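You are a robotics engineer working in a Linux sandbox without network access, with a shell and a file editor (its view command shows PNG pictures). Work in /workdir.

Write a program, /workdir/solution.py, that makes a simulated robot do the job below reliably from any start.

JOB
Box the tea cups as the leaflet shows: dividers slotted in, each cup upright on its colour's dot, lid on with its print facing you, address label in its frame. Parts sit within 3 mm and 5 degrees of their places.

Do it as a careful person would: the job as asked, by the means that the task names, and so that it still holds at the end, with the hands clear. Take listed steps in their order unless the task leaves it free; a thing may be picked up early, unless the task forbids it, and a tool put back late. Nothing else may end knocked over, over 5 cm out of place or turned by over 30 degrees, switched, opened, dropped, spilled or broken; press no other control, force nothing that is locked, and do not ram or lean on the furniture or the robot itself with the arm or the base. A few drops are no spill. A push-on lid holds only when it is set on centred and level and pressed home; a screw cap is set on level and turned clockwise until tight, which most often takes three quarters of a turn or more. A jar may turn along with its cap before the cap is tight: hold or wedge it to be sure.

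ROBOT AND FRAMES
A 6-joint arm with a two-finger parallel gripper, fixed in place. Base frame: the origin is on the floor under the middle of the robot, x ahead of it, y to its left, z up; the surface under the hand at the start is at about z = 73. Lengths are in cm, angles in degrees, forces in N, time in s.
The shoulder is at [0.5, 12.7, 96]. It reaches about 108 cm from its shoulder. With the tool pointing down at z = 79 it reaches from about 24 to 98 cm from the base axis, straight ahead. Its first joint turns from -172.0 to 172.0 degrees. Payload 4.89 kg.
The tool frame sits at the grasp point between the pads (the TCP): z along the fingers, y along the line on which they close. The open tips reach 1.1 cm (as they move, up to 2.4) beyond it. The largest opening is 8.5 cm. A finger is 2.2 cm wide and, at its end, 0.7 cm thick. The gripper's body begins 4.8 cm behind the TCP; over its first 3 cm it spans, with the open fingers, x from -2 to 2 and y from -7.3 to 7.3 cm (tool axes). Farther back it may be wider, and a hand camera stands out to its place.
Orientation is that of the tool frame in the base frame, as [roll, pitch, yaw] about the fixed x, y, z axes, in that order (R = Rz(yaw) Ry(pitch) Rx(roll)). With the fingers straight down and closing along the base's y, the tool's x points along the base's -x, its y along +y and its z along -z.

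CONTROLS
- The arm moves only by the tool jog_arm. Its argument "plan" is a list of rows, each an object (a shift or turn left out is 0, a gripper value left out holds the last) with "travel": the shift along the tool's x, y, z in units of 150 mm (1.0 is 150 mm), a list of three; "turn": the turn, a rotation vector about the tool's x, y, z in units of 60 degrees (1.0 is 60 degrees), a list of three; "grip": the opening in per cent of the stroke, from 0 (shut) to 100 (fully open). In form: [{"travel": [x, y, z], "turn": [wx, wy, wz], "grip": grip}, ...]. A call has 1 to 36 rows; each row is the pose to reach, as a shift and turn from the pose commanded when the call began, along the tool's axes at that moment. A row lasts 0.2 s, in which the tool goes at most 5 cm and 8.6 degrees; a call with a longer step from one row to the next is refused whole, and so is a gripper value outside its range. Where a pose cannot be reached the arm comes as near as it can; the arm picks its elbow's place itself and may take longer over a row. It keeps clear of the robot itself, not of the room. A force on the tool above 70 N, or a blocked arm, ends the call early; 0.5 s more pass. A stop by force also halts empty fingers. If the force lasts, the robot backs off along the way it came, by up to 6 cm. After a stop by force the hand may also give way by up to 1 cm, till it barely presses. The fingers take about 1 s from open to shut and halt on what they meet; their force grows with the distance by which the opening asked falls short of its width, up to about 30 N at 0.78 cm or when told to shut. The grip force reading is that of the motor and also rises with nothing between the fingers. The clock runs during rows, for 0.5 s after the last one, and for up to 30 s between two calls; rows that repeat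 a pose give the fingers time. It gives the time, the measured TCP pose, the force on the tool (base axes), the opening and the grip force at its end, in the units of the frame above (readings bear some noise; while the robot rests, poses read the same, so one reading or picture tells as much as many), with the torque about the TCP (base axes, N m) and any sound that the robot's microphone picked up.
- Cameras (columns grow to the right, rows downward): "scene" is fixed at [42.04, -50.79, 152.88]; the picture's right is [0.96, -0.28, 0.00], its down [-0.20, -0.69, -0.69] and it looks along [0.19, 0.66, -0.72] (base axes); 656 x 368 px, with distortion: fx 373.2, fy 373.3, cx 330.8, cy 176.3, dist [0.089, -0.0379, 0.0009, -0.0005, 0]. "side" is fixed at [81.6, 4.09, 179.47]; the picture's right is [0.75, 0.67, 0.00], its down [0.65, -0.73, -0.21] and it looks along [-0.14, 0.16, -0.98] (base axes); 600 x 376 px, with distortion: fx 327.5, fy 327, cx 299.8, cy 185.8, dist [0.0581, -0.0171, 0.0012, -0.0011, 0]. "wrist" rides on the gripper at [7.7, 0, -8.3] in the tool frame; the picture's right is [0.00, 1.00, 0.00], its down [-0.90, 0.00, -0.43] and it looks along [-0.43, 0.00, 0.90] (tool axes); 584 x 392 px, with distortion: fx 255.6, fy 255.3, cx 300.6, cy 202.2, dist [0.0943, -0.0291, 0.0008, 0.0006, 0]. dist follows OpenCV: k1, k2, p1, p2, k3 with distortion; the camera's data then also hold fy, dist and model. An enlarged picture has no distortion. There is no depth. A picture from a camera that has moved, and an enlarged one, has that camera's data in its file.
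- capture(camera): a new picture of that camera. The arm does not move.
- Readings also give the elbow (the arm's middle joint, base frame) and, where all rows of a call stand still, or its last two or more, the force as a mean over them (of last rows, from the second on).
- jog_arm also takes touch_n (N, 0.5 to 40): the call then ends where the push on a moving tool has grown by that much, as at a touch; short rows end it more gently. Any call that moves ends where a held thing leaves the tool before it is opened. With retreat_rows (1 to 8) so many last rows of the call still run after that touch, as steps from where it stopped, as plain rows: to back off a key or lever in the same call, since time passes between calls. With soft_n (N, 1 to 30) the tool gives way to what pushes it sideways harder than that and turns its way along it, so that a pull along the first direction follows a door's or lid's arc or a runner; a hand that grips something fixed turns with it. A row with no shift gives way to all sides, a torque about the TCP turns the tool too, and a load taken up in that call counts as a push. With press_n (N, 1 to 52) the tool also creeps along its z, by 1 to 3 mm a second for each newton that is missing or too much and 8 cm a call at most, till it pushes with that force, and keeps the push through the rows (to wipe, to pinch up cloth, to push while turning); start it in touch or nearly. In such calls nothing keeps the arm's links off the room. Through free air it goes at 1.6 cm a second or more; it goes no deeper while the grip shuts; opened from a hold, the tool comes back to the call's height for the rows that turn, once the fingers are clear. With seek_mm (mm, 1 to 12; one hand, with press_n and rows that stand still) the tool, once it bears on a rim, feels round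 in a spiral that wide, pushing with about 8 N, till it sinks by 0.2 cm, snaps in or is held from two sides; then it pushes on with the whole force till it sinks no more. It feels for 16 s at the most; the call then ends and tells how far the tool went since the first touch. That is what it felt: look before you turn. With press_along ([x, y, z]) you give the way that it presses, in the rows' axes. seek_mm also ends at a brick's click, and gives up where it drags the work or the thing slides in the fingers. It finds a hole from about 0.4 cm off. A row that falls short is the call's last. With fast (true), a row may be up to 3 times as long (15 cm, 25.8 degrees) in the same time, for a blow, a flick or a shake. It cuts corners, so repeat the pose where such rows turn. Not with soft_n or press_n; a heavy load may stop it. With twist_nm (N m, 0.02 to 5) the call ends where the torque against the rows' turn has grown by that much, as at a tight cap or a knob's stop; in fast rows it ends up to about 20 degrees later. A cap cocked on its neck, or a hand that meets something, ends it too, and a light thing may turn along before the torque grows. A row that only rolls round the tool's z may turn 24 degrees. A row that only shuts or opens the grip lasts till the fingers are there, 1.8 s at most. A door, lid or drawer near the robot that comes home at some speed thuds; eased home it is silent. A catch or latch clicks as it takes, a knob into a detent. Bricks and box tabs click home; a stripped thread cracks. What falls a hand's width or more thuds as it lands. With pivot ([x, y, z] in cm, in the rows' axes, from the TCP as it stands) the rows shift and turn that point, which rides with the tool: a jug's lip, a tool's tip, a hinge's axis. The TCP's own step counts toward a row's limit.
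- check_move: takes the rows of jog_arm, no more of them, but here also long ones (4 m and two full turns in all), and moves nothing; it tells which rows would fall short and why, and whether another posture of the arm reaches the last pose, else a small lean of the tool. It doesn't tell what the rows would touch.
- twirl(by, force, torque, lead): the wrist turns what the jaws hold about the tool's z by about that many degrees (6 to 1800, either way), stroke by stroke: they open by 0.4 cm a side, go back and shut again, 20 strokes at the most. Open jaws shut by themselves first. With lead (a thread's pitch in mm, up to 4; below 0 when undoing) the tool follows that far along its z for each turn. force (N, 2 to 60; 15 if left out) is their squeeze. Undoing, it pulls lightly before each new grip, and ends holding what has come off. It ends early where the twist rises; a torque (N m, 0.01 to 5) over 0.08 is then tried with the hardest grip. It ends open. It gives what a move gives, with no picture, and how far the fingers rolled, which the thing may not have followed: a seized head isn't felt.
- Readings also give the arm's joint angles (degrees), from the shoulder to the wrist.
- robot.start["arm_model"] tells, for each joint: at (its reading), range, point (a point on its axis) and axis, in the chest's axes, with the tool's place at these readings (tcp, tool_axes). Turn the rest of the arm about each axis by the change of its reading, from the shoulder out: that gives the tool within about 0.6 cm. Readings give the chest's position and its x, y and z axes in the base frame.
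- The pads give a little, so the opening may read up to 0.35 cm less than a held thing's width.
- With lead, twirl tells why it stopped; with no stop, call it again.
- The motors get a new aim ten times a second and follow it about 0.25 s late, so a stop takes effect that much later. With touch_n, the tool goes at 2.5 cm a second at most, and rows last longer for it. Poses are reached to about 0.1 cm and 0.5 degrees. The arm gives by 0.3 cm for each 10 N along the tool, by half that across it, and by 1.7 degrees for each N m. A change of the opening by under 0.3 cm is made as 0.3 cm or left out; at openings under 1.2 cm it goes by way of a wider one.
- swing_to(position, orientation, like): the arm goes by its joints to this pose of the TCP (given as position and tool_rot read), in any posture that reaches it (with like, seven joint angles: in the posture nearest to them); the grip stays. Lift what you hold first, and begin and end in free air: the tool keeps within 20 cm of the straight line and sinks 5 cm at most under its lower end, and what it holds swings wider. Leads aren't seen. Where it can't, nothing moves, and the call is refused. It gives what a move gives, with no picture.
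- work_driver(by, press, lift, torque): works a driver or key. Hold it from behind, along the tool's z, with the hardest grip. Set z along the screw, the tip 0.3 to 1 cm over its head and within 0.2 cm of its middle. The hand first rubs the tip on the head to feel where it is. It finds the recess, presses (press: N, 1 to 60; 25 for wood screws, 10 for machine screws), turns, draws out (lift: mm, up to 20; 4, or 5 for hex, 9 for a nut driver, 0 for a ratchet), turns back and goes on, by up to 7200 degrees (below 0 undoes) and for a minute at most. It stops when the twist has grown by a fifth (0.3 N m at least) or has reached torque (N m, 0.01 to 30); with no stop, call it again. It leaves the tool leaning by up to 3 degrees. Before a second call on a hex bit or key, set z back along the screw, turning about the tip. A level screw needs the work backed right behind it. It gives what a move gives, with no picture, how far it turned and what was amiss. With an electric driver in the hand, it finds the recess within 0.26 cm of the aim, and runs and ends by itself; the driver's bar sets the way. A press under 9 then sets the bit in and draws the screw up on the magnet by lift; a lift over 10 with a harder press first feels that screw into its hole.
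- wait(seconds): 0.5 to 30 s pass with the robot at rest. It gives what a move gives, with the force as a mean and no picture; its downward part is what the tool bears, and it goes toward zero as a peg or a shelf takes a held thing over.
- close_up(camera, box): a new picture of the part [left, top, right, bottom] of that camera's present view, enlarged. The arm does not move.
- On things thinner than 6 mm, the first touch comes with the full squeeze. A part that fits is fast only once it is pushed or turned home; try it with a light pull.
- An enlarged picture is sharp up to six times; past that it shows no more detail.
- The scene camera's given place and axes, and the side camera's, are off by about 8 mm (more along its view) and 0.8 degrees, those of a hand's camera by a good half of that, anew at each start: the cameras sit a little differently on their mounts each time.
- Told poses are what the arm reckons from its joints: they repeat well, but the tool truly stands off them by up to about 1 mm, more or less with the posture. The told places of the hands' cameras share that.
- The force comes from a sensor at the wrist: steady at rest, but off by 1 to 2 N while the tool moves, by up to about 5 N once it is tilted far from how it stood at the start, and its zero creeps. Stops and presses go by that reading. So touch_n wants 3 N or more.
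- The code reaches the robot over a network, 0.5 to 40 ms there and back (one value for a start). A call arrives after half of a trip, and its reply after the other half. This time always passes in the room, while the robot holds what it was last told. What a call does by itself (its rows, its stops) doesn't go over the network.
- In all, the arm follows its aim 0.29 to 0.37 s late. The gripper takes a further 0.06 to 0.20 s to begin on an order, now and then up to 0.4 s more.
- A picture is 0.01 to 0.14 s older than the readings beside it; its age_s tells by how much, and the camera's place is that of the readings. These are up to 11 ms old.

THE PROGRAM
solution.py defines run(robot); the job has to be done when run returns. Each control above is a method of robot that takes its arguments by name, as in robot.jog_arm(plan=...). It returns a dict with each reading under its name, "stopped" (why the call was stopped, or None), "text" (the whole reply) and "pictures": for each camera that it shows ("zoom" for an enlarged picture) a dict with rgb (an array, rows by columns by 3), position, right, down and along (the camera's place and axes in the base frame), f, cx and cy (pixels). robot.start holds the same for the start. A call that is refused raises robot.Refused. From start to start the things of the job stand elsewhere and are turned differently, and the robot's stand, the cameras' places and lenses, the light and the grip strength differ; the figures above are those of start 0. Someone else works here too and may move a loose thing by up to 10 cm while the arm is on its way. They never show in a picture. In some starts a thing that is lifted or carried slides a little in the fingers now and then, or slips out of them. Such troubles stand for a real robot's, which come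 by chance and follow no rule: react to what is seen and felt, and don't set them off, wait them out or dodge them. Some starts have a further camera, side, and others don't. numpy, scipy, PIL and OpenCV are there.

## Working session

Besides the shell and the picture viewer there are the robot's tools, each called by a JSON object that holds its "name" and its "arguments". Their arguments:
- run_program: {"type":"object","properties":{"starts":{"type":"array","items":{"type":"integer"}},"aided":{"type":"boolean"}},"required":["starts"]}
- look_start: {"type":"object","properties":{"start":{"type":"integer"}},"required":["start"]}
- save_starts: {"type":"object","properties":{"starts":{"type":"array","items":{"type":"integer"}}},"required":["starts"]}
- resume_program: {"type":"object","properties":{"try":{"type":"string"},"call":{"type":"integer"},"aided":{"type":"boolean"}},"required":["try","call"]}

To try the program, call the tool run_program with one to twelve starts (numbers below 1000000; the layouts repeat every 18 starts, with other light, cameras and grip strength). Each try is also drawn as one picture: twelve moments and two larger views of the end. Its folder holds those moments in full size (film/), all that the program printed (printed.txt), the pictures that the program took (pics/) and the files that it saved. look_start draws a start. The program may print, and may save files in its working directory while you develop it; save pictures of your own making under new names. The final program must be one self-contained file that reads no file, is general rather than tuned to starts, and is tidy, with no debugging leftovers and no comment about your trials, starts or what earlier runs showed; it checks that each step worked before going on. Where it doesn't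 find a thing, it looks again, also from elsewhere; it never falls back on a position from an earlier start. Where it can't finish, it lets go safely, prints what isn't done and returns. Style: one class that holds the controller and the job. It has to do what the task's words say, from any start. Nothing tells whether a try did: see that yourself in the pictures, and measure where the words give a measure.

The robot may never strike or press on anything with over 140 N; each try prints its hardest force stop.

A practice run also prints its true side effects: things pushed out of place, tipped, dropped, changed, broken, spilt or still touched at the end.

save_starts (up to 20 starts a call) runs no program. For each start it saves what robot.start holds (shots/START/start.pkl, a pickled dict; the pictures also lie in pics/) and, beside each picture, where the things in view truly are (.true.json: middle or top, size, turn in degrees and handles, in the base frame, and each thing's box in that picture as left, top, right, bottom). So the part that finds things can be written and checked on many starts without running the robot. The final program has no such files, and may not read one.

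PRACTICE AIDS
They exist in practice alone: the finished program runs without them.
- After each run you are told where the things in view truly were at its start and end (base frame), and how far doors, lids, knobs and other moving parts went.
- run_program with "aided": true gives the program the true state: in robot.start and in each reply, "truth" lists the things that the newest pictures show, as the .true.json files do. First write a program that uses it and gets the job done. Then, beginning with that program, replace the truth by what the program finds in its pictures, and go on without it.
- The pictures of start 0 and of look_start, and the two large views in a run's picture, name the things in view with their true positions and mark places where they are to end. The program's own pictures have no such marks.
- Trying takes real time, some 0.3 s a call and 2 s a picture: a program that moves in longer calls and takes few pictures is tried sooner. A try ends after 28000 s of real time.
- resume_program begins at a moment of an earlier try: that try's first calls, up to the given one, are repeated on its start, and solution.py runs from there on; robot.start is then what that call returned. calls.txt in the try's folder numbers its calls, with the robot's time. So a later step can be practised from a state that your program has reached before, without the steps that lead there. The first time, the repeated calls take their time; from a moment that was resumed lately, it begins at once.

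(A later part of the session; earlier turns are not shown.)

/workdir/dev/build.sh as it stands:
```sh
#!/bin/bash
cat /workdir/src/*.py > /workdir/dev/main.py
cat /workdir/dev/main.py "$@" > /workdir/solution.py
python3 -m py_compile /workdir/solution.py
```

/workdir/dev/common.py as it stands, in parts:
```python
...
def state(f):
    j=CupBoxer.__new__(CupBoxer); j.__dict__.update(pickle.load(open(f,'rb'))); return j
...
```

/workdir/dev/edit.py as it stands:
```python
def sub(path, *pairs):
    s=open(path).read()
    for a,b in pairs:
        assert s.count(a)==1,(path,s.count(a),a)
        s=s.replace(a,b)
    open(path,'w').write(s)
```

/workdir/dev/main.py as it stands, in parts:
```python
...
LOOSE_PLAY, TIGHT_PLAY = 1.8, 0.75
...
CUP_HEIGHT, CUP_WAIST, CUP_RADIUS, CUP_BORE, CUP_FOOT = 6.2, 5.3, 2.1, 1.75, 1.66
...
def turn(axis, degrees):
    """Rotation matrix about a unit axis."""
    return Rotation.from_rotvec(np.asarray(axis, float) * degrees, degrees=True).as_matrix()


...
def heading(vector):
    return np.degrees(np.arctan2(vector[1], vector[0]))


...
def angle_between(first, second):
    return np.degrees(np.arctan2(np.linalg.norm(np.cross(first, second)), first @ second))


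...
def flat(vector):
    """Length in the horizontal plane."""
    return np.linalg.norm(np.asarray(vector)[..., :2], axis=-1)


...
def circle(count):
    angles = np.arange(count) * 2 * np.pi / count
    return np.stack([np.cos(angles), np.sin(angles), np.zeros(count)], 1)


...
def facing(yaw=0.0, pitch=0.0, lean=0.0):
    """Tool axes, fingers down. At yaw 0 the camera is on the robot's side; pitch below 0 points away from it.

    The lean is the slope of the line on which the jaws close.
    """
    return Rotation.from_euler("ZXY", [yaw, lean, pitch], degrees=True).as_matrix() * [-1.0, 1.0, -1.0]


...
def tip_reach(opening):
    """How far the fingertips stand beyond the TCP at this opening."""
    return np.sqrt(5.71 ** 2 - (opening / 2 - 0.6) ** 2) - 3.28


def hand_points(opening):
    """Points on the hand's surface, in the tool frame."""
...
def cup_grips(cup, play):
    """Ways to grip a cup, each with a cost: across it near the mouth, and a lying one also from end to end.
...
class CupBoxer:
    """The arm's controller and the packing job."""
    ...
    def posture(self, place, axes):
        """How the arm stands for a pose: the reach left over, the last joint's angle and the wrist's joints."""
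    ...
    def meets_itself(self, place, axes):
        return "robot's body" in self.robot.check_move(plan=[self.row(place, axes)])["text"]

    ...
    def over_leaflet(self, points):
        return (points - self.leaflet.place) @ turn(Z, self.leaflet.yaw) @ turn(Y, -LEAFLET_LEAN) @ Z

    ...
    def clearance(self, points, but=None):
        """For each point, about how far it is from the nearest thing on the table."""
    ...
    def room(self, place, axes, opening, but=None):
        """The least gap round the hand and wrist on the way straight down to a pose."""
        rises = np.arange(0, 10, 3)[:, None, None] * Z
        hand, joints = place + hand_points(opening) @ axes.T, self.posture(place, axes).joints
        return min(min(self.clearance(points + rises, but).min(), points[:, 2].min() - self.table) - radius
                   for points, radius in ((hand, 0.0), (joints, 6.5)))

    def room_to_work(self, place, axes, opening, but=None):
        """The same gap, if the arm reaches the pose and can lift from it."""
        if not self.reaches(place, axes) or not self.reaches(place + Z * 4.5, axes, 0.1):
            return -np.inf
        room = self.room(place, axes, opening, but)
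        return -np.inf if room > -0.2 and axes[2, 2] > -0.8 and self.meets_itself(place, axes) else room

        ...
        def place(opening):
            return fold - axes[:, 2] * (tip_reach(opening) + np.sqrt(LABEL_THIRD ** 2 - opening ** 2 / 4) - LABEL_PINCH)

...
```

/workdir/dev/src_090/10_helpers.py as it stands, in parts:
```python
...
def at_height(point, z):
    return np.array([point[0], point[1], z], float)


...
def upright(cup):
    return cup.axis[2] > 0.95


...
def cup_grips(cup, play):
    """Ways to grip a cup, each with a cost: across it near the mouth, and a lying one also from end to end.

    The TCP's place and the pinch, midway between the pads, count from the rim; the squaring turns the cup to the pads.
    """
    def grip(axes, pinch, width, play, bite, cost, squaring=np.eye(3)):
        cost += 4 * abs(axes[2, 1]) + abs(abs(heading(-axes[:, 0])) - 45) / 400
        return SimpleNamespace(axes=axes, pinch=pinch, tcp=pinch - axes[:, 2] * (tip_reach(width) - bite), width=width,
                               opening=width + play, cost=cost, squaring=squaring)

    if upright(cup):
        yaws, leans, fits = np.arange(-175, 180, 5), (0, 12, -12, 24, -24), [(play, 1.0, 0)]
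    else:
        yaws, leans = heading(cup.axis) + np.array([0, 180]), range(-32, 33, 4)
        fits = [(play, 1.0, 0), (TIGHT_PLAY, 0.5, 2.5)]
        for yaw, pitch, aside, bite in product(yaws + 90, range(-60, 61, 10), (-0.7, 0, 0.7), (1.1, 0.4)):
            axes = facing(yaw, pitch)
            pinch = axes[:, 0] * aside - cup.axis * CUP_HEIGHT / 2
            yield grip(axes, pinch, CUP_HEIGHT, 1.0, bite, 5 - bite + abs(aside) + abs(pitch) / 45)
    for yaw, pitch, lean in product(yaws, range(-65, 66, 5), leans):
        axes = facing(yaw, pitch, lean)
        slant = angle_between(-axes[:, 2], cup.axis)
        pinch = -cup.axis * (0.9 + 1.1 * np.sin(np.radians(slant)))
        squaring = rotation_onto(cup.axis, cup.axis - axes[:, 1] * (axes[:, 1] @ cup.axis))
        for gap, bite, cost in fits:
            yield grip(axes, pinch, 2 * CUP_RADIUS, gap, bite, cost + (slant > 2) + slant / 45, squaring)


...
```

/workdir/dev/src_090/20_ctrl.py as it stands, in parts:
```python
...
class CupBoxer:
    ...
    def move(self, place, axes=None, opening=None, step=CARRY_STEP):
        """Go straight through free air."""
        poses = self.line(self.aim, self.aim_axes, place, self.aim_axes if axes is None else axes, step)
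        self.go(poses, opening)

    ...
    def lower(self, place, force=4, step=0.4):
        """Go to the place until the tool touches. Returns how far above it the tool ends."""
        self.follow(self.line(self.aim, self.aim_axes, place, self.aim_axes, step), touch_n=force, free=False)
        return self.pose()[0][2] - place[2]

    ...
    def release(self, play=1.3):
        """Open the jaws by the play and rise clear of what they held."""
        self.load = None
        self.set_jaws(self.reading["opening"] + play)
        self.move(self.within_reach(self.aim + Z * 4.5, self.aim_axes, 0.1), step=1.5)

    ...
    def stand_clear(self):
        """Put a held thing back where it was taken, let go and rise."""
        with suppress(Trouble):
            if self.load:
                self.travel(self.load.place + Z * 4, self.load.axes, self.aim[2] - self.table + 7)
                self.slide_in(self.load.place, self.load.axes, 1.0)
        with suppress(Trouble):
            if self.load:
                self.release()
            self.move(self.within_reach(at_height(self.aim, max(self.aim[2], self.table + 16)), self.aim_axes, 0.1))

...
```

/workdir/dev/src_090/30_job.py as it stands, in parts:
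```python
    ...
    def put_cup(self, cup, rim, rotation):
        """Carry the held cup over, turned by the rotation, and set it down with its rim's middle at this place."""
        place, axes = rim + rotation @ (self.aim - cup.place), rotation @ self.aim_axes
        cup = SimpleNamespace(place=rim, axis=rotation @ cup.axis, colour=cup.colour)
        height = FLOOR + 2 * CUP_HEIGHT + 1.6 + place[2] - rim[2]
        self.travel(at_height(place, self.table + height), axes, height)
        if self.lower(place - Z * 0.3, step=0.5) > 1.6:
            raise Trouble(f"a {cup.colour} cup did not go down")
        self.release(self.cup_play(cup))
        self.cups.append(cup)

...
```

```bash
cd /workdir && grep -n '!!' runs/091_start229/log.txt | head -30; cat dev/mc.py | head -60; cat dev/c2.py; ls runs/091_start229/state*
```

```text
406:!! take_cup a white cup is not where it was seen
407:!! pack_cup a white cup is not where it was seen
601:!! take_cup there is no room to take a white cup
602:!! pack_cup there is no room to take a white cup
658:!! take_cup there is no room to take a white cup
659:!! pack_cup there is no room to take a white cup
701:!! take_cup there is no room to take a white cup
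702:!! pack_cup there is no room to take a white cup
757:!! take_cup there is no room to take a white cup
758:!! pack_cup there is no room to take a white cup
import sys,glob,pickle,re,time,numpy as np,collections
sys.path.insert(0,'/workdir/dev')
import main as M
from types import SimpleNamespace as NS
Z=M.Z
rng=np.random.default_rng(int(sys.argv[1]))
def load(f):
    c=M.CupBoxer.__new__(M.CupBoxer); vars(c).update(pickle.load(open(f,'rb')))
    def meets(p,a):
        w,b,m,fo=c.posture(p,a).joints; s=(b-fo)/np.linalg.norm(b-fo)
        return a[:,2]@s<-0.83 or c.posture(p,a).spare>50
    c.meets_itself=meets; return c
def body(mid,ax):
    u=np.cross(ax,Z); a=np.linspace(0,2*np.pi,16,endpoint=False)
    return np.concatenate([mid+ax*t+r*(np.outer(np.cos(a),u)+np.outer(np.sin(a),Z)) for t,r in((3.1,2.1),(2,2.1),(1,2.1),(0,2.1),(-1,2.1),(-2.2,2.1),(-3.1,1.66))])
runs=sorted(glob.glob('/workdir/runs/07[234]_*')); res=[]
for n in range(int(sys.argv[2])):
    d=runs[rng.integers(len(runs))]
    sts=sorted(glob.glob(d+'/state*.pkl'),key=lambda f:int(re.findall(r'state(\d+)',f)[0]))[5:15]
    f=sts[rng.integers(len(sts))]; c=load(f)
    loose=[k for k in c.cups if c.beyond_box(k.place)>0]
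    if not loose: continue
    k=loose[rng.integers(len(loose))]; c.cups=[o for o in c.cups if o is not k]
    for _ in range(200):
        t=rng.random(); mid=M.at_height(k.place*(1-t)+c.box*t+rng.normal(0,6,3),c.table+2.1); ax=M.turn(Z,rng.uniform(0,360))@M.X
        if c.clearance(body(mid,ax)).min()>0: break
    else: continue
    way=np.cross(ax,Z)*rng.choice([-1,1]); touch=False
    for _ in range(int(rng.uniform(0,15)/0.1)):
        if c.clearance(body(mid+way*0.1,ax)).min()<-0.1: touch=True; break
        mid=mid+way*0.1
    cup=NS(place=mid+ax*3.1,axis=ax,colour='x'); c.cups.append(cup)
    t0=time.time()
    try:
        g=c.plan_cup_grip(cup); room=c.room_to_work(cup.place+g.tcp,g.axes,g.opening,cup)
        kind='end' if g.width>5 else 'tight' if g.opening<5.5 else 'across'
    except M.Trouble: kind,room='none',0
    res.append((kind,touch,room,time.time()-t0))
    if kind=='none' or room<0.15: print(f[14:],kind,'%.2f'%room,((mid-c.box)@c.box_axes).round(1)[:2],round(M.heading(ax)),mid.round(0),touch)
print(collections.Counter((r[0],r[1]) for r in res),'time',np.mean([r[3] for r in res]),np.max([r[3] for r in res]))
def run(robot):
    j=pick_case(robot,[('074_start215',250),('074_start216',367),('074_start217',413)])
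    steps=j.steps()
    for row,off in ((steps[2],0),(steps[3],5)):
        row[:]=[p for k,p in enumerate(row) if not j.cup_near(j.in_box(CELLS[k+off]),2)]
        print([p.name for p in row]); j.complete(row)
    print('done')
runs/091_start229/state103.pkl
runs/091_start229/state121.pkl
runs/091_start229/state135.pkl
runs/091_start229/state149.pkl
runs/091_start229/state162.pkl
runs/091_start229/state175.pkl
runs/091_start229/state188.pkl
runs/091_start229/state212.pkl
runs/091_start229/state226.pkl
runs/091_start229/state240.pkl
runs/091_start229/state254.pkl
runs/091_start229/state278.pkl
runs/091_start229/state312.pkl
runs/091_start229/state332.pkl
runs/091_start229/state36.pkl
runs/091_start229/state366.pkl
runs/091_start229/state50.pkl
runs/091_start229/state67.pkl
runs/091_start229/state85.pkl
```

```bash
cd /workdir && dev/build.sh >/dev/null 2>&1; cat > dev/a229.py <<'E'
import sys,pickle,numpy as np
sys.path.insert(0,'/workdir/dev')
import main as M
Z=M.Z
def load(f):
    c=M.CupBoxer.__new__(M.CupBoxer); vars(c).update(pickle.load(open(f,'rb')))
    def meets(p,a):
        w,b,m,fo=c.posture(p,a).joints; s=(b-fo)/np.linalg.norm(b-fo)
        return a[:,2]@s<-0.83 or c.posture(p,a).spare>50
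    c.meets_itself=meets; return c
c=load('/workdir/runs/091_start229/state278.pkl')
print(c.box,c.leaflet,c.arm)
for k in c.cups: print(k.place.round(1),k.colour)
cup=max(c.cups,key=lambda k:k.place[0])
rows=[]
for g in M.cup_grips(cup,M.LOOSE_PLAY):
    p=cup.place+g.tcp
    po=c.posture(p,g.axes)
    if po.spare>-1 and abs(po.roll)<168:
        hand=p+M.hand_points(g.opening)@g.axes.T
        rises=np.arange(0,10,3)[:,None,None]*Z
        rows.append((c.room(p,g.axes,g.opening,cup),po.spare,c.posture(p+Z*4.5,g.axes).spare,M.heading(g.axes[:,2]),M.angle_between(g.axes[:,2],-Z),g.axes[2,1],g.axes[2,0],c.clearance(hand+rises,cup).min(),hand[:,2].min()-c.table,c.clearance(po.joints+rises,cup).min()-6.5,po.joints[:,2].min()-c.table-6.5,c.meets_itself(p,g.axes)))
rows.sort(reverse=True)
print(len(rows))
for r in rows[:25]: print(np.round(r,2))
E
python3 dev/a229.py; sed -n 596,603p runs/091_start229/log.txt
```

```text
[77.48416405 26.97458113 74.12985554] namespace(place=array([89.97717938, 27.86330198, 73.32985554]), yaw=np.float64(1.0), score=np.float64(0.833195686340332)) namespace(shoulder=array([6.000e+00, 1.000e-02, 9.601e+01]), length=np.float64(81.70914574648017), offset=np.float64(13.402188999999996), link=np.float64(9.993748806692981), tool=np.float64(24.20706821686016))
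[75.1 36.8 80.3] blue
[75.  31.9 80.3] green
[75.  27.1 80.3] yellow
[75.  22.2 80.3] red
[96.2 54.2 79. ] white
[80.  26.9 80.3] white
[79.9 36.8 80.3] yellow
[79.9 17.2 80.3] green
[80.  22.1 80.3] blue
[80.  31.8 80.3] red
988
[-0.25 -0.98 -0.71 -4.14 45.59 -0.41  0.59 -0.25  1.89  1.83  9.33  0.  ]
[-0.25 -0.98 -0.71 -4.14 45.59  0.41 -0.59 -0.25  1.89  1.83  9.33  0.  ]
[-0.4  -0.78 -0.59  0.15 41.55 -0.41  0.52 -0.4   1.99  3.44 10.94  0.  ]
[-0.4  -0.78 -0.59  0.15 41.55  0.41 -0.52 -0.4   1.99  3.44 10.94  0.  ]
[-0.51 -0.5  -0.11 -2.87 49.76  0.41 -0.65 -0.51  1.81 -0.17  7.33  0.  ]
[-0.51 -0.5  -0.11 -2.87 49.76 -0.41  0.65 -0.51  1.81 -0.17  7.33  0.  ]
[-0.56 -0.76 -0.65  5.16 37.71  0.41 -0.46 -0.56  2.09  4.92 12.42  0.  ]
[-0.56 -0.76 -0.65  5.16 37.71 -0.41  0.46 -0.56  2.09  4.92 12.42  0.  ]
[-0.65 -0.2   0.09  0.86 45.59  0.41 -0.59 -0.65  1.89  1.6   9.1   0.  ]
[-0.65 -0.2   0.09  0.86 45.59 -0.41  0.59 -0.65  1.89  1.6   9.1   0.  ]
[-0.68 -0.85 -0.43 -5.1  51.04 -0.21  0.75 -0.6   2.43 -0.68  6.82  0.  ]
[-0.68 -0.85 -0.43 -5.1  51.04  0.21 -0.75 -0.6   2.43 -0.68  6.82  0.  ]
[-0.73 -0.78 -0.49 -3.25 46.24 -0.21  0.69 -0.73  2.51  1.49  8.99  0.  ]
[-0.73 -0.78 -0.49 -3.25 46.24  0.21 -0.69 -0.73  2.51  1.49  8.99  0.  ]
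[-0.74 -0.93 -0.9  11.1  34.11  0.41 -0.39 -0.74  2.2   6.26 13.76  0.  ]
[-0.74 -0.93 -0.9  11.1  34.11 -0.41  0.39 -0.74  2.2   6.26 13.76  0.  ]
[-0.78 -0.81 -0.4  -4.9  51.04 -0.21 -0.75 -0.78  2.43 -0.69  6.81  0.  ]
[-0.8  -0.12  0.09  5.15 41.55  0.41 -0.52 -0.8   1.99  3.26 10.76  0.  ]
[-0.8  -0.12  0.09  5.15 41.55 -0.41  0.52 -0.8   1.99  3.26 10.76  0.  ]
[-0.86 -0.92 -0.95 36.82 30.86 -0.41 -0.31 -0.86  2.31  7.58 15.08  0.  ]
[-0.86 -0.92 -0.95 36.82 30.86  0.41  0.31 -0.86  2.31  7.58 15.08  0.  ]
[-0.88 -0.96 -0.78 -1.08 41.47  0.21 -0.63 -0.88  2.61  3.53 11.03  0.  ]
[-0.88 -0.96 -0.78 -1.08 41.47 -0.21  0.63 -0.88  2.61  3.53 11.03  0.  ]
[-0.88 -0.86 -0.47 -5.   50.    0.   -0.77 -0.88  3.18 -0.18  7.32  0.  ]
[-0.88 -0.86 -0.47 -5.   50.   -0.    0.77 -0.88  3.18 -0.18  7.32  0.  ]
< note_cups {place=[75.05, 36.8, 80.33] axis=[0.0, 0.0, 1.0] colour=blue share=1.00}
< cup_is_home True
> pack_cup 5 #278
> take_cup {place=[96.17, 54.22, 79.03] axis=[0.0, 0.0, 1.0] colour=white share=0.61} #278
> plan_cup_grip {place=[96.17, 54.22, 79.03] axis=[0.0, 0.0, 1.0] colour=white share=0.61} #278
!! take_cup there is no room to take a white cup
!! pack_cup there is no room to take a white cup
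> stand_clear #278
```

```bash
cd /workdir && cat > dev/b229.py <<'E'
exec(open('/workdir/dev/a229.py').read().split('rows=[]')[0])
from itertools import product
rows=[]
for yaw,pitch,lean,(gap,bite) in product(range(-175,180,5),range(-65,66,5),(0,12,-12,24,-24,32,-32,40,-40),[(0.75,0.5)]):
    axes=M.facing(yaw,pitch,lean)
    slant=M.angle_between(-axes[:,2],cup.axis)
    pinch=-cup.axis*(0.9+1.1*np.sin(np.radians(slant)))
    p=cup.place+pinch-axes[:,2]*(M.tip_reach(4.2)-bite)
    po=c.posture(p,axes)
    if po.spare>0 and abs(po.roll)<168:
        hand=p+M.hand_points(4.2+gap)@axes.T
        rises=np.arange(0,10,3)[:,None,None]*Z
        rows.append((c.room(p,axes,4.2+gap,cup),po.spare,c.posture(p+Z*4.5,axes).spare,M.heading(axes[:,2]),M.angle_between(axes[:,2],-Z),lean,pitch,c.clearance(hand+rises,cup).min(),c.clearance(hand,cup).min(),hand[:,2].min()-c.table,c.clearance(po.joints+rises,cup).min()-6.5,c.meets_itself(p,axes)))
rows.sort(reverse=True)
np.set_printoptions(suppress=True,linewidth=200)
for r in rows[:40]: print(np.round(r,2))
E
time python3 dev/b229.py | tail -40
```

```text
[ 1.77  0.49  0.65 10.   40.   40.    0.    1.77  1.77  2.26  4.19  0.  ]
[  1.77   0.49   0.65  10.    40.   -40.     0.     1.77   1.77   2.26   4.19   0.  ]
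[ 1.7   0.24  0.39  7.25 40.26 40.   -5.    1.7   1.7   2.18  4.15  0.  ]
[  1.7    0.24   0.39   7.25  40.26 -40.     5.     1.7    1.7    2.18   4.15   0.  ]
[ 1.69  0.3   0.45  7.75 40.26 40.    5.    1.69  1.69  2.18  4.13  0.  ]
[  1.69   0.3    0.45   7.75  40.26 -40.    -5.     1.69   1.69   2.18   4.13   0.  ]
[  1.66   0.81   0.97  12.75  40.26 -40.    -5.     1.66   1.66   2.18   4.02   0.  ]
[ 1.66  0.81  0.97 12.75 40.26 40.    5.    1.66  1.66  2.18  4.02  0.  ]
[  1.51   0.05   0.22   4.66  41.03  40.   -10.     1.51   1.51   2.1    3.89   0.  ]
[  1.51   0.05   0.22   4.66  41.03 -40.    10.     1.51   1.51   2.1    3.89   0.  ]
[ 1.42  0.96  1.12 15.   40.   40.    0.    1.42  1.42  2.26  4.1   0.  ]
[  1.42   0.96   1.12  15.    40.   -40.     0.     1.42   1.42   2.26   4.1    0.  ]
[  1.35   1.22   1.39  17.75  40.26 -40.    -5.     1.35   1.35   2.18   3.95   0.  ]
[ 1.35  1.22  1.39 17.75 40.26 40.    5.    1.35  1.35  2.18  3.95  0.  ]
[ 1.2   0.14  0.31  5.34 41.03 40.   10.    1.2   1.2   2.1   3.86  0.  ]
[  1.2    0.14   0.31   5.34  41.03 -40.   -10.     1.2    1.2    2.1    3.86   0.  ]
[ 1.19  0.77  0.93 12.25 40.26 40.   -5.    1.19  1.19  2.18  4.03  0.  ]
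[  1.19   0.77   0.93  12.25  40.26 -40.     5.     1.19   1.19   2.18   4.03   0.  ]
[ 1.08  0.71  0.89 10.34 41.03 40.   10.    1.08  1.08  2.1   3.73  0.  ]
[  1.08   0.71   0.89  10.34  41.03 -40.   -10.     1.08   1.08   2.1    3.73   0.  ]
[ 1.08  1.18  1.37 15.34 41.03 40.   10.    1.08  1.08  2.1   3.64  0.  ]
[  1.08   1.18   1.37  15.34  41.03 -40.   -10.     1.08   1.08   2.1    3.64   0.  ]
[  1.07   1.54   1.73  20.34  41.03 -40.   -10.     1.07   1.07   2.1    3.59   0.  ]
[ 1.07  1.54  1.73 20.34 41.03 40.   10.    1.07  1.07  2.1   3.59  0.  ]
[ 1.03  1.52  1.69 22.75 40.26 40.    5.    1.03  1.03  2.18  3.92  0.  ]
[  1.03   1.52   1.69  22.75  40.26 -40.    -5.     1.03   1.03   2.18   3.92   0.  ]
[  0.96   0.64   0.82   9.66  41.03  40.   -10.     0.96   0.96   2.1    3.75   0.  ]
[  0.96   0.64   0.82   9.66  41.03 -40.    10.     0.96   0.96   2.1    3.75   0.  ]
[ 0.92  1.79  1.98 25.34 41.03 40.   10.    0.92  0.92  2.1   3.59  0.  ]
[  0.92   1.79   1.98  25.34  41.03 -40.   -10.     0.92   0.92   2.1    3.59   0.  ]
[ 0.88  1.32  1.48 20.   40.   40.    0.    0.88  0.88  2.26  4.05  0.  ]
[  0.88   1.32   1.48  20.    40.   -40.     0.     0.88   0.88   2.26   4.05   0.  ]
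[ 0.87  0.06  0.06 28.4  33.37 32.   10.    0.87  0.87  2.53  6.88  0.  ]
[  0.87   0.06   0.06  28.4   33.37 -32.   -10.     0.87   0.87   2.53   6.88   0.  ]
[  0.81   0.59   0.79   7.37  42.27  40.   -15.     0.81   0.81   2.02   3.25   0.  ]
[  0.81   0.59   0.79   7.37  42.27 -40.    15.     0.81   0.81   2.02   3.25   0.  ]
[ 0.75  0.62  0.82  7.63 42.27 40.   15.    0.75  0.75  2.02  3.24  0.  ]
[  0.75   0.62   0.82   7.63  42.27 -40.   -15.     0.75   0.75   2.02   3.24   0.  ]
[ 0.72  1.19  1.35 17.25 40.26 40.   -5.    0.72  0.72  2.18  3.96  0.  ]
[  0.72   1.19   1.35  17.25  40.26 -40.     5.     0.72   0.72   2.18   3.96   0.  ]
real	0m10.063s
user	0m10.205s
sys	0m0.064s
```

View /workdir/runs/091_start229/film.png

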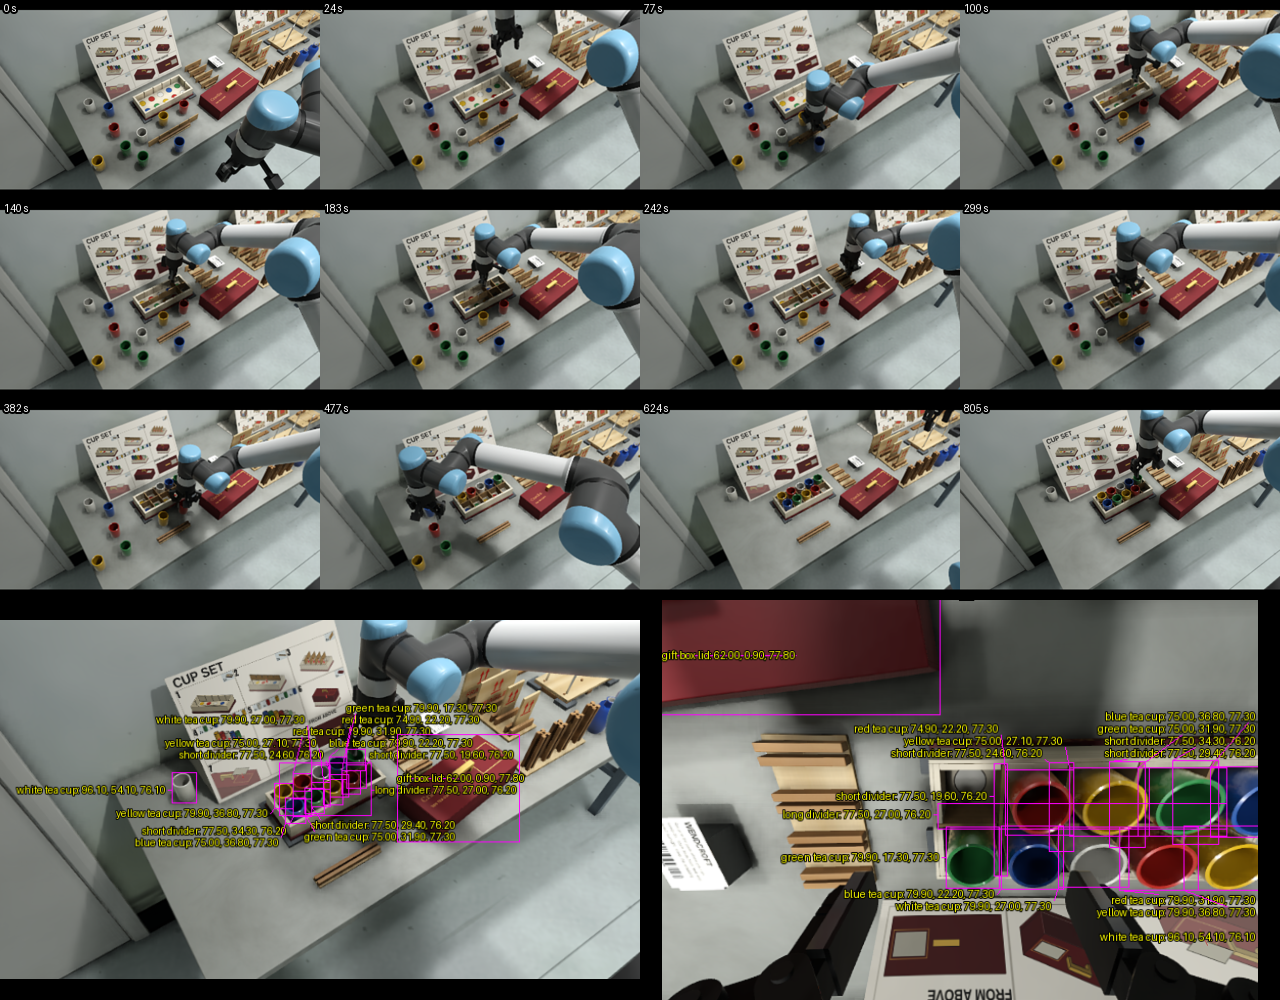

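```bash
cd /workdir && cat > dev/mc3.py <<'E'
import sys,glob,pickle,re,time,numpy as np,collections
sys.path.insert(0,'/workdir/dev')
import main as M
from itertools import product
from types import SimpleNamespace as NS
Z=M.Z
rng=np.random.default_rng(int(sys.argv[1]))
def load(f):
    c=M.CupBoxer.__new__(M.CupBoxer); vars(c).update(pickle.load(open(f,'rb')))
    def meets(p,a):
        w,b,m,fo=c.posture(p,a).joints; s=(b-fo)/np.linalg.norm(b-fo)
        return a[:,2]@s<-0.83 or c.posture(p,a).spare>50
    c.meets_itself=meets; return c
def grips(leans,fits):
    out=[]
    for yaw,pitch,lean in product(np.arange(-175,180,5),range(-65,66,5),leans):
        axes=M.facing(yaw,pitch,lean); slant=M.angle_between(-axes[:,2],Z)
        pinch=-Z*(0.9+1.1*np.sin(np.radians(slant)))
        for gap,bite,cost in fits:
            out.append(NS(axes=axes,tcp=pinch-axes[:,2]*(M.tip_reach(4.2)-bite),opening=4.2+gap,cost=cost+(slant>2)+slant/45+4*abs(axes[2,1]),lean=lean,bite=bite,pitch=pitch))
    return sorted(out,key=lambda g:g.cost)
A=grips((0,12,-12,24,-24),[(1.8,1.0,0)])
B=grips((0,12,-12,24,-24),[(1.8,0.5,2.5)])
C=grips((32,-32),[(1.8,0.5,2.5)])
D=grips((40,-40),[(2.2,0.5,2.5)])
def first(c,cup,G):
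    for g in G:
        if c.room_to_work(cup.place+g.tcp,g.axes,g.opening,cup)>-0.15: return g
runs=sorted(glob.glob('/workdir/runs/07[234]_*')+glob.glob('/workdir/runs/091_*')); res=collections.Counter()
for n in range(int(sys.argv[2])):
    d=runs[rng.integers(len(runs))]
    c=load(sorted(glob.glob(d+'/state*.pkl'),key=lambda f:int(re.findall(r'state(\d+)',f)[0]))[0])
    k=c.cups[rng.integers(len(c.cups))]
    for _ in range(100):
        p=k.place+M.turn(Z,rng.uniform(0,360))@M.X*rng.uniform(5,10)
        if c.clearance((p-Z*5+M.circle(12)*2.1),k).min()>0.5: break
    else: continue
    k.place=p
    if M.flat(p-c.arm.shoulder)<85 and c.over_leaflet(p)>8: res['near']+=1; continue
    c.cups=[k]
    for name,G in zip('ABCD',(A,B,C,D)):
        g=first(c,k,G)
        if g: break
    else: name='none'
    res[name+(str(abs(g.lean)) if g else '')]+=1
    if name!='A': print(name,p.round(1),(p-c.box).round(1),c.box.round(1),g and (g.lean,g.pitch),flush=True)
print(res)
E
(timeout 550 python3 dev/mc3.py 1 500 > v/mc3a.txt &) ; timeout 550 python3 dev/mc3.py 2 500 > v/mc3b.txt; sleep 5; cat v/mc3a.txt v/mc3b.txt
```

```text
B [94.9 61.4 79.1] [17.4 34.4  4.9] [77.5 27.  74.2] (0, -50)
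B [104.6  28.3  79.2] [22.2 11.3  4.9] [82.5 16.9 74.3] (24, -35)
none [99.6 55.5 79.2] [12.1 33.6  4.9] [87.5 22.  74.3] None
B [104.2  28.2  79.2] [21.7 11.1  4.9] [82.5 17.1 74.3] (24, -30)
none [105.4  38.9  79.2] [27.9 21.8  4.9] [77.5 17.  74.3] None
none [108.4  42.1  79.2] [25.9 25.   4.9] [82.5 17.1 74.3] None
none [104.   50.2  79.2] [21.5 33.2  4.9] [82.5 17.1 74.3] None
none [98.9 56.5 79.2] [31.3 29.5  4.9] [67.5 27.  74.3] None
B [99.2 44.6 79.2] [26.7 27.7  4.9] [72.5 17.  74.3] (24, -40)
Counter({'near': 326, 'A0': 163, 'none': 5, 'B24': 3, 'B0': 1, 'A24': 1, 'A12': 1})
none [99.5 55.2 79.1] [27.  38.2  4.9] [72.5 17.  74.2] None
none [93.1 65.2 79.1] [15.6 38.2  4.9] [77.4 27.  74.2] None
B [96.6 58.3 79.1] [19.2 31.3  4.9] [77.4 27.  74.2] (0, -50)
none [108.4  46.3  79.2] [25.9 29.2  4.9] [82.5 17.1 74.3] None
B [97.7 57.8 79.2] [15.3 40.8  4.9] [82.5 16.9 74.3] (-24, 50)
D [101.5  45.8  79.2] [28.9 28.8  4.9] [72.6 17.  74.3] (40, 30)
none [103.4  54.6  79.2] [20.9 37.5  4.9] [82.5 17.1 74.3] None
none [103.9  54.2  79.1] [21.4 37.2  4.9] [82.5 17.  74.2] None
none [99.9 54.9 79.2] [27.3 37.9  4.9] [72.6 17.  74.3] None
none [98.8 57.9 79.1] [31.3 30.9  4.9] [67.5 27.  74.2] None
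Counter({'near': 319, 'A0': 167, 'none': 7, 'A24': 3, 'B0': 1, 'B24': 1, 'D40': 1, 'A12': 1})
```

```bash
cd /workdir && cat > dev/c229.py <<'E'
import sys; sys.argv=['x','1','0']
exec(open('/workdir/dev/mc3.py').read())
c=load('/workdir/runs/091_start229/state278.pkl')
cup=max(c.cups,key=lambda k:k.place[0])
for name,G in zip('ABCD',(A,B,C,D)):
    r=[(c.room_to_work(cup.place+g.tcp,g.axes,g.opening,cup),g.lean,g.pitch,M.heading(g.axes[:,2])) for g in G]
    print(name,np.round(sorted(r)[-3:],2).tolist())
E
python3 dev/c229.py; cat dev/util.py; cat dev/build.sh
```

```text
Counter()
A [[-1.06, 24.0, -40.0, 5.86], [-0.92, -24.0, 45.0, 2.13], [-0.92, 24.0, -45.0, 2.13]]
B [[-0.64, 12.0, -50.0, -0.1], [-0.55, -24.0, 45.0, 2.13], [-0.55, 24.0, -45.0, 2.13]]
C [[0.21, -32.0, -15.0, 26.82], [0.21, 32.0, 15.0, 26.82], [0.35, 32.0, 15.0, 36.82]]
D [[1.66, 40.0, 5.0, 12.75], [1.68, -40.0, 0.0, 10.0], [1.68, 40.0, 0.0, 10.0]]

import pickle, os
def say(j,tag=''):
    r=j.reading
    print(tag,'t',r['t'],r['position'],r['tool_rot'],'F',r.get('mean force',r['ft_force']),'M',r['moment'],'o',r['opening'],r['finger_force'],r['stopped'],r.get('sound',''))
def keep(j,name='state.pkl'):
    pickle.dump(dict((k,v) for k,v in vars(j).items() if k not in('robot',)),open(name,'wb'))
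def restore(robot,path):
    j=CupBoxer(robot); st=pickle.load(open(path,'rb')); st.pop('reading',None); a,b=st.pop('aim'),st.pop('aim_axes'); j.__dict__.update(st)
    if np.linalg.norm(a-j.aim)<0.2: j.aim,j.aim_axes=a,b
    return j
def snap(j,name,cam='wrist'):
    p=j.robot.capture(camera=cam)['pictures'][cam]; cv2.imwrite(name+'.png',p['rgb'][...,::-1]); v=make_view(p,j.mount if cam=='wrist' else np.zeros(6)); pickle.dump(v,open(name+'.pkl','wb')); return v
def zoom(j,name,view,P,half,cam='wrist'):
    u,v=project(view,P); h=half/((P-view.place)@view.axes[:,2])*view.focal[0]; H,W=view.rgb.shape[:2]
    box=[int(max(0,u-h)),int(max(0,v-h*H/W)),int(min(W,u+h)),int(min(H,v+h*H/W))]
    p=j.robot.close_up(camera=cam,box=box)['pictures']['zoom']; cv2.imwrite(name+'.png',p['rgb'][...,::-1]); v=make_view(p,j.mount if cam=='wrist' else np.zeros(6)); pickle.dump(v,open(name+'.pkl','wb')); return v
def szoom(j,name,P,half,cam='scene'):
    return zoom(j,name,make_view(j.robot.start['pictures'][cam]) if 'pictures' in j.robot.start and cam in j.robot.start['pictures'] else make_view(j.robot.capture(camera=cam)['pictures'][cam]),np.array(P,float),half,cam)
def slant(az,elev,flip=False):
    az,e=np.radians([az,elev]); z=np.array([np.cos(az)*np.cos(e),np.sin(az)*np.cos(e),-np.sin(e)])
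    y=np.array([np.cos(az)*np.sin(e),np.sin(az)*np.sin(e),np.cos(e)])*(-1 if flip else 1)
    return np.array([np.cross(y,z),y,z]).T
class Eye:
    def __init__(s,j):
        s.j=j; s.sv=make_view(j.robot.capture(camera='scene')['pictures']['scene']); s.w=j.look()
    def wview(s):
        p,R=s.j.pose(); v=SimpleNamespace(**vars(s.w)); c,t=np.cos(np.radians(25.4)),np.sin(np.radians(25.4))
        v.place=p+R@CAMERA_AT; v.axes=R@np.array([[0,1,0],[-c,0,-t],[-t,0,c]]).T; return v
    def __call__(s,n,P,hw=6,hs=7,scene=True):
        P=np.array(P,float); say(s.j,n); zoom(s.j,n+'w',s.wview(),P,hw)
        if scene: zoom(s.j,n+'s',s.sv,P,hs,'scene')
def pick_case(robot,cases):
    def tm(c): return [float(l.split()[1]) for l in open('/workdir/runs/%s/calls.txt'%c[0]) if l.startswith('%d '%c[1])][0]
    run_,n=min(cases,key=lambda c:abs(tm(c)-robot.start['t']))
    return restore(_Counting(robot,n),'/workdir/runs/%s/state%d.pkl'%(run_,n))
#!/bin/bash
cat /workdir/src/*.py > /workdir/dev/main.py
cat /workdir/dev/main.py "$@" > /workdir/solution.py
python3 -m py_compile /workdir/solution.py
```

```bash
cd /workdir && cp -r src dev/src_091 && cat > dev/e1.py <<'E'
from edit import sub
sub('/workdir/src/10_helpers.py',
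("""        yaws, leans, fits = np.arange(-175, 180, 5), (0, 12, -12, 24, -24), [(play, 1.0, 0)]
    else:
        yaws, leans = heading(cup.axis) + np.array([0, 180]), range(-32, 33, 4)
        fits = [(play, 1.0, 0), (TIGHT_PLAY, 0.5, 2.5)]
""","""        yaws, leans, last_play = np.arange(-175, 180, 5), (0, 12, -12, 24, -24, 32, -32), play
    else:
        yaws, leans, last_play = heading(cup.axis) + np.array([0, 180]), range(-32, 33, 4), TIGHT_PLAY
"""),
("""        for gap, bite, cost in fits:
            yield grip(axes, pinch, 2 * CUP_RADIUS, gap, bite, cost + (slant > 2) + slant / 45, squaring)
""","""        for gap, bite, cost in ((play, 1.0, 0), (last_play, 0.5, 2.5)):
            nearer_tip = (CUP_RADIUS + gap / 2) * np.cos(np.radians(lean)) - bite * np.sin(np.radians(abs(lean)))
            if nearer_tip > CUP_RADIUS + 0.1 or not upright(cup):
                yield grip(axes, pinch, 2 * CUP_RADIUS, gap, bite, cost + (slant > 2) + slant / 45, squaring)
"""))
sub('/workdir/src/30_job.py',("step=0.5) > 1.6:","step=0.5) > 2.6:"))
sub('/workdir/src/20_ctrl.py',("""            if self.load:
                self.release()
            self.move(self.within""","""            if self.load:
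                self.lower(at_height(self.aim, self.load.place[2]))
                self.release()
            self.move(self.within"""))
E
cd dev && python3 e1.py && cd .. && sed -i "s/pick_case(robot,\[.*\])/pick_case(robot,[('091_start229',278),('091_start225',214)])/" dev/c2.py && dev/build.sh dev/log.py dev/util.py dev/c2.py && head -3 dev/c2.py
```

```text
def run(robot):
    j=pick_case(robot,[('091_start229',278),('091_start225',214)])
    steps=j.steps()
```

{"name": "resume_program", "arguments": {"try": "091_start229", "call": 278}}

```text
start 229: the program ran to its end; ended at 801 s after 94 calls; force stops 0; side effects: none; picture: runs/092_start229/film.png
truly, at the start (base frame, cm): long divider middle [60.0, 33.0, 75.5], turned -90.0 degrees; short divider middle [72.5, 3.0, 75.5], turned -90.0 degrees; short divider middle [77.0, 3.0, 75.5], turned -90.0 degrees; short divider middle [81.5, 3.0, 75.5], turned -90.0 degrees; short divider middle [86.0, 3.0, 75.5], turned -90.0 degrees; blue tea cup middle [53.0, 35.6, 76.1], turned 82.0 degrees; green tea cup middle [62.9, 53.8, 76.1], turned 4.0 degrees; yellow tea cup middle [63.3, 65.1, 76.1], turned -143.0 degrees; red tea cup middle [66.7, 23.3, 76.1], turned -90.0 degrees; white tea cup middle [90.3, 57.6, 76.1], turned 87.0 degrees; yellow tea cup middle [66.4, 34.2, 76.1], turned 175.0 degrees; red tea cup middle [72.8, 54.0, 76.1], turned 115.0 degrees; white tea cup middle [64.5, 45.8, 76.1], turned 158.0 degrees; blue tea cup middle [83.5, 51.4, 76.1], turned -178.0 degrees; green tea cup middle [55.6, 50.4, 76.1], turned 129.0 degrees; gift box lid middle [62.0, 0.9, 77.8], turned -82.0 degrees
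truly, at the end (base frame, cm): long divider middle [77.5, 27.0, 76.2], turned -90.0 degrees; short divider middle [77.5, 29.4, 76.2], turned 179.0 degrees; short divider middle [77.5, 34.3, 76.2], turned 180.0 degrees; short divider middle [77.5, 19.6, 76.2], turned 180.0 degrees; short divider middle [77.5, 24.6, 76.2], turned 180.0 degrees; blue tea cup middle [79.9, 22.2, 77.3], turned 86.0 degrees; green tea cup middle [75.0, 31.9, 77.3], turned 4.0 degrees; yellow tea cup middle [75.0, 27.1, 77.3], turned -143.0 degrees; red tea cup middle [79.9, 31.9, 77.3], turned -100.0 degrees; white tea cup middle [75.1, 17.2, 77.3], turned 69.0 degrees; yellow tea cup middle [79.9, 36.8, 77.3], turned 170.0 degrees; red tea cup middle [74.9, 22.2, 77.3], turned 115.0 degrees; white tea cup middle [79.9, 27.0, 77.3], turned 159.0 degrees; blue tea cup middle [75.0, 36.8, 77.3], turned -172.0 degrees; green tea cup middle [79.9, 17.3, 77.3], turned 130.0 degrees; gift box lid middle [62.0, 0.9, 77.8], turned -82.0 degrees
[]
['cup 6 (white)']
!! take_cup #284 a white cup is not where it was seen
!! not home cup_is_home #288
!! take_cup #310 a white cup is not where it was seen
!! not home cup_is_home #314
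done
```

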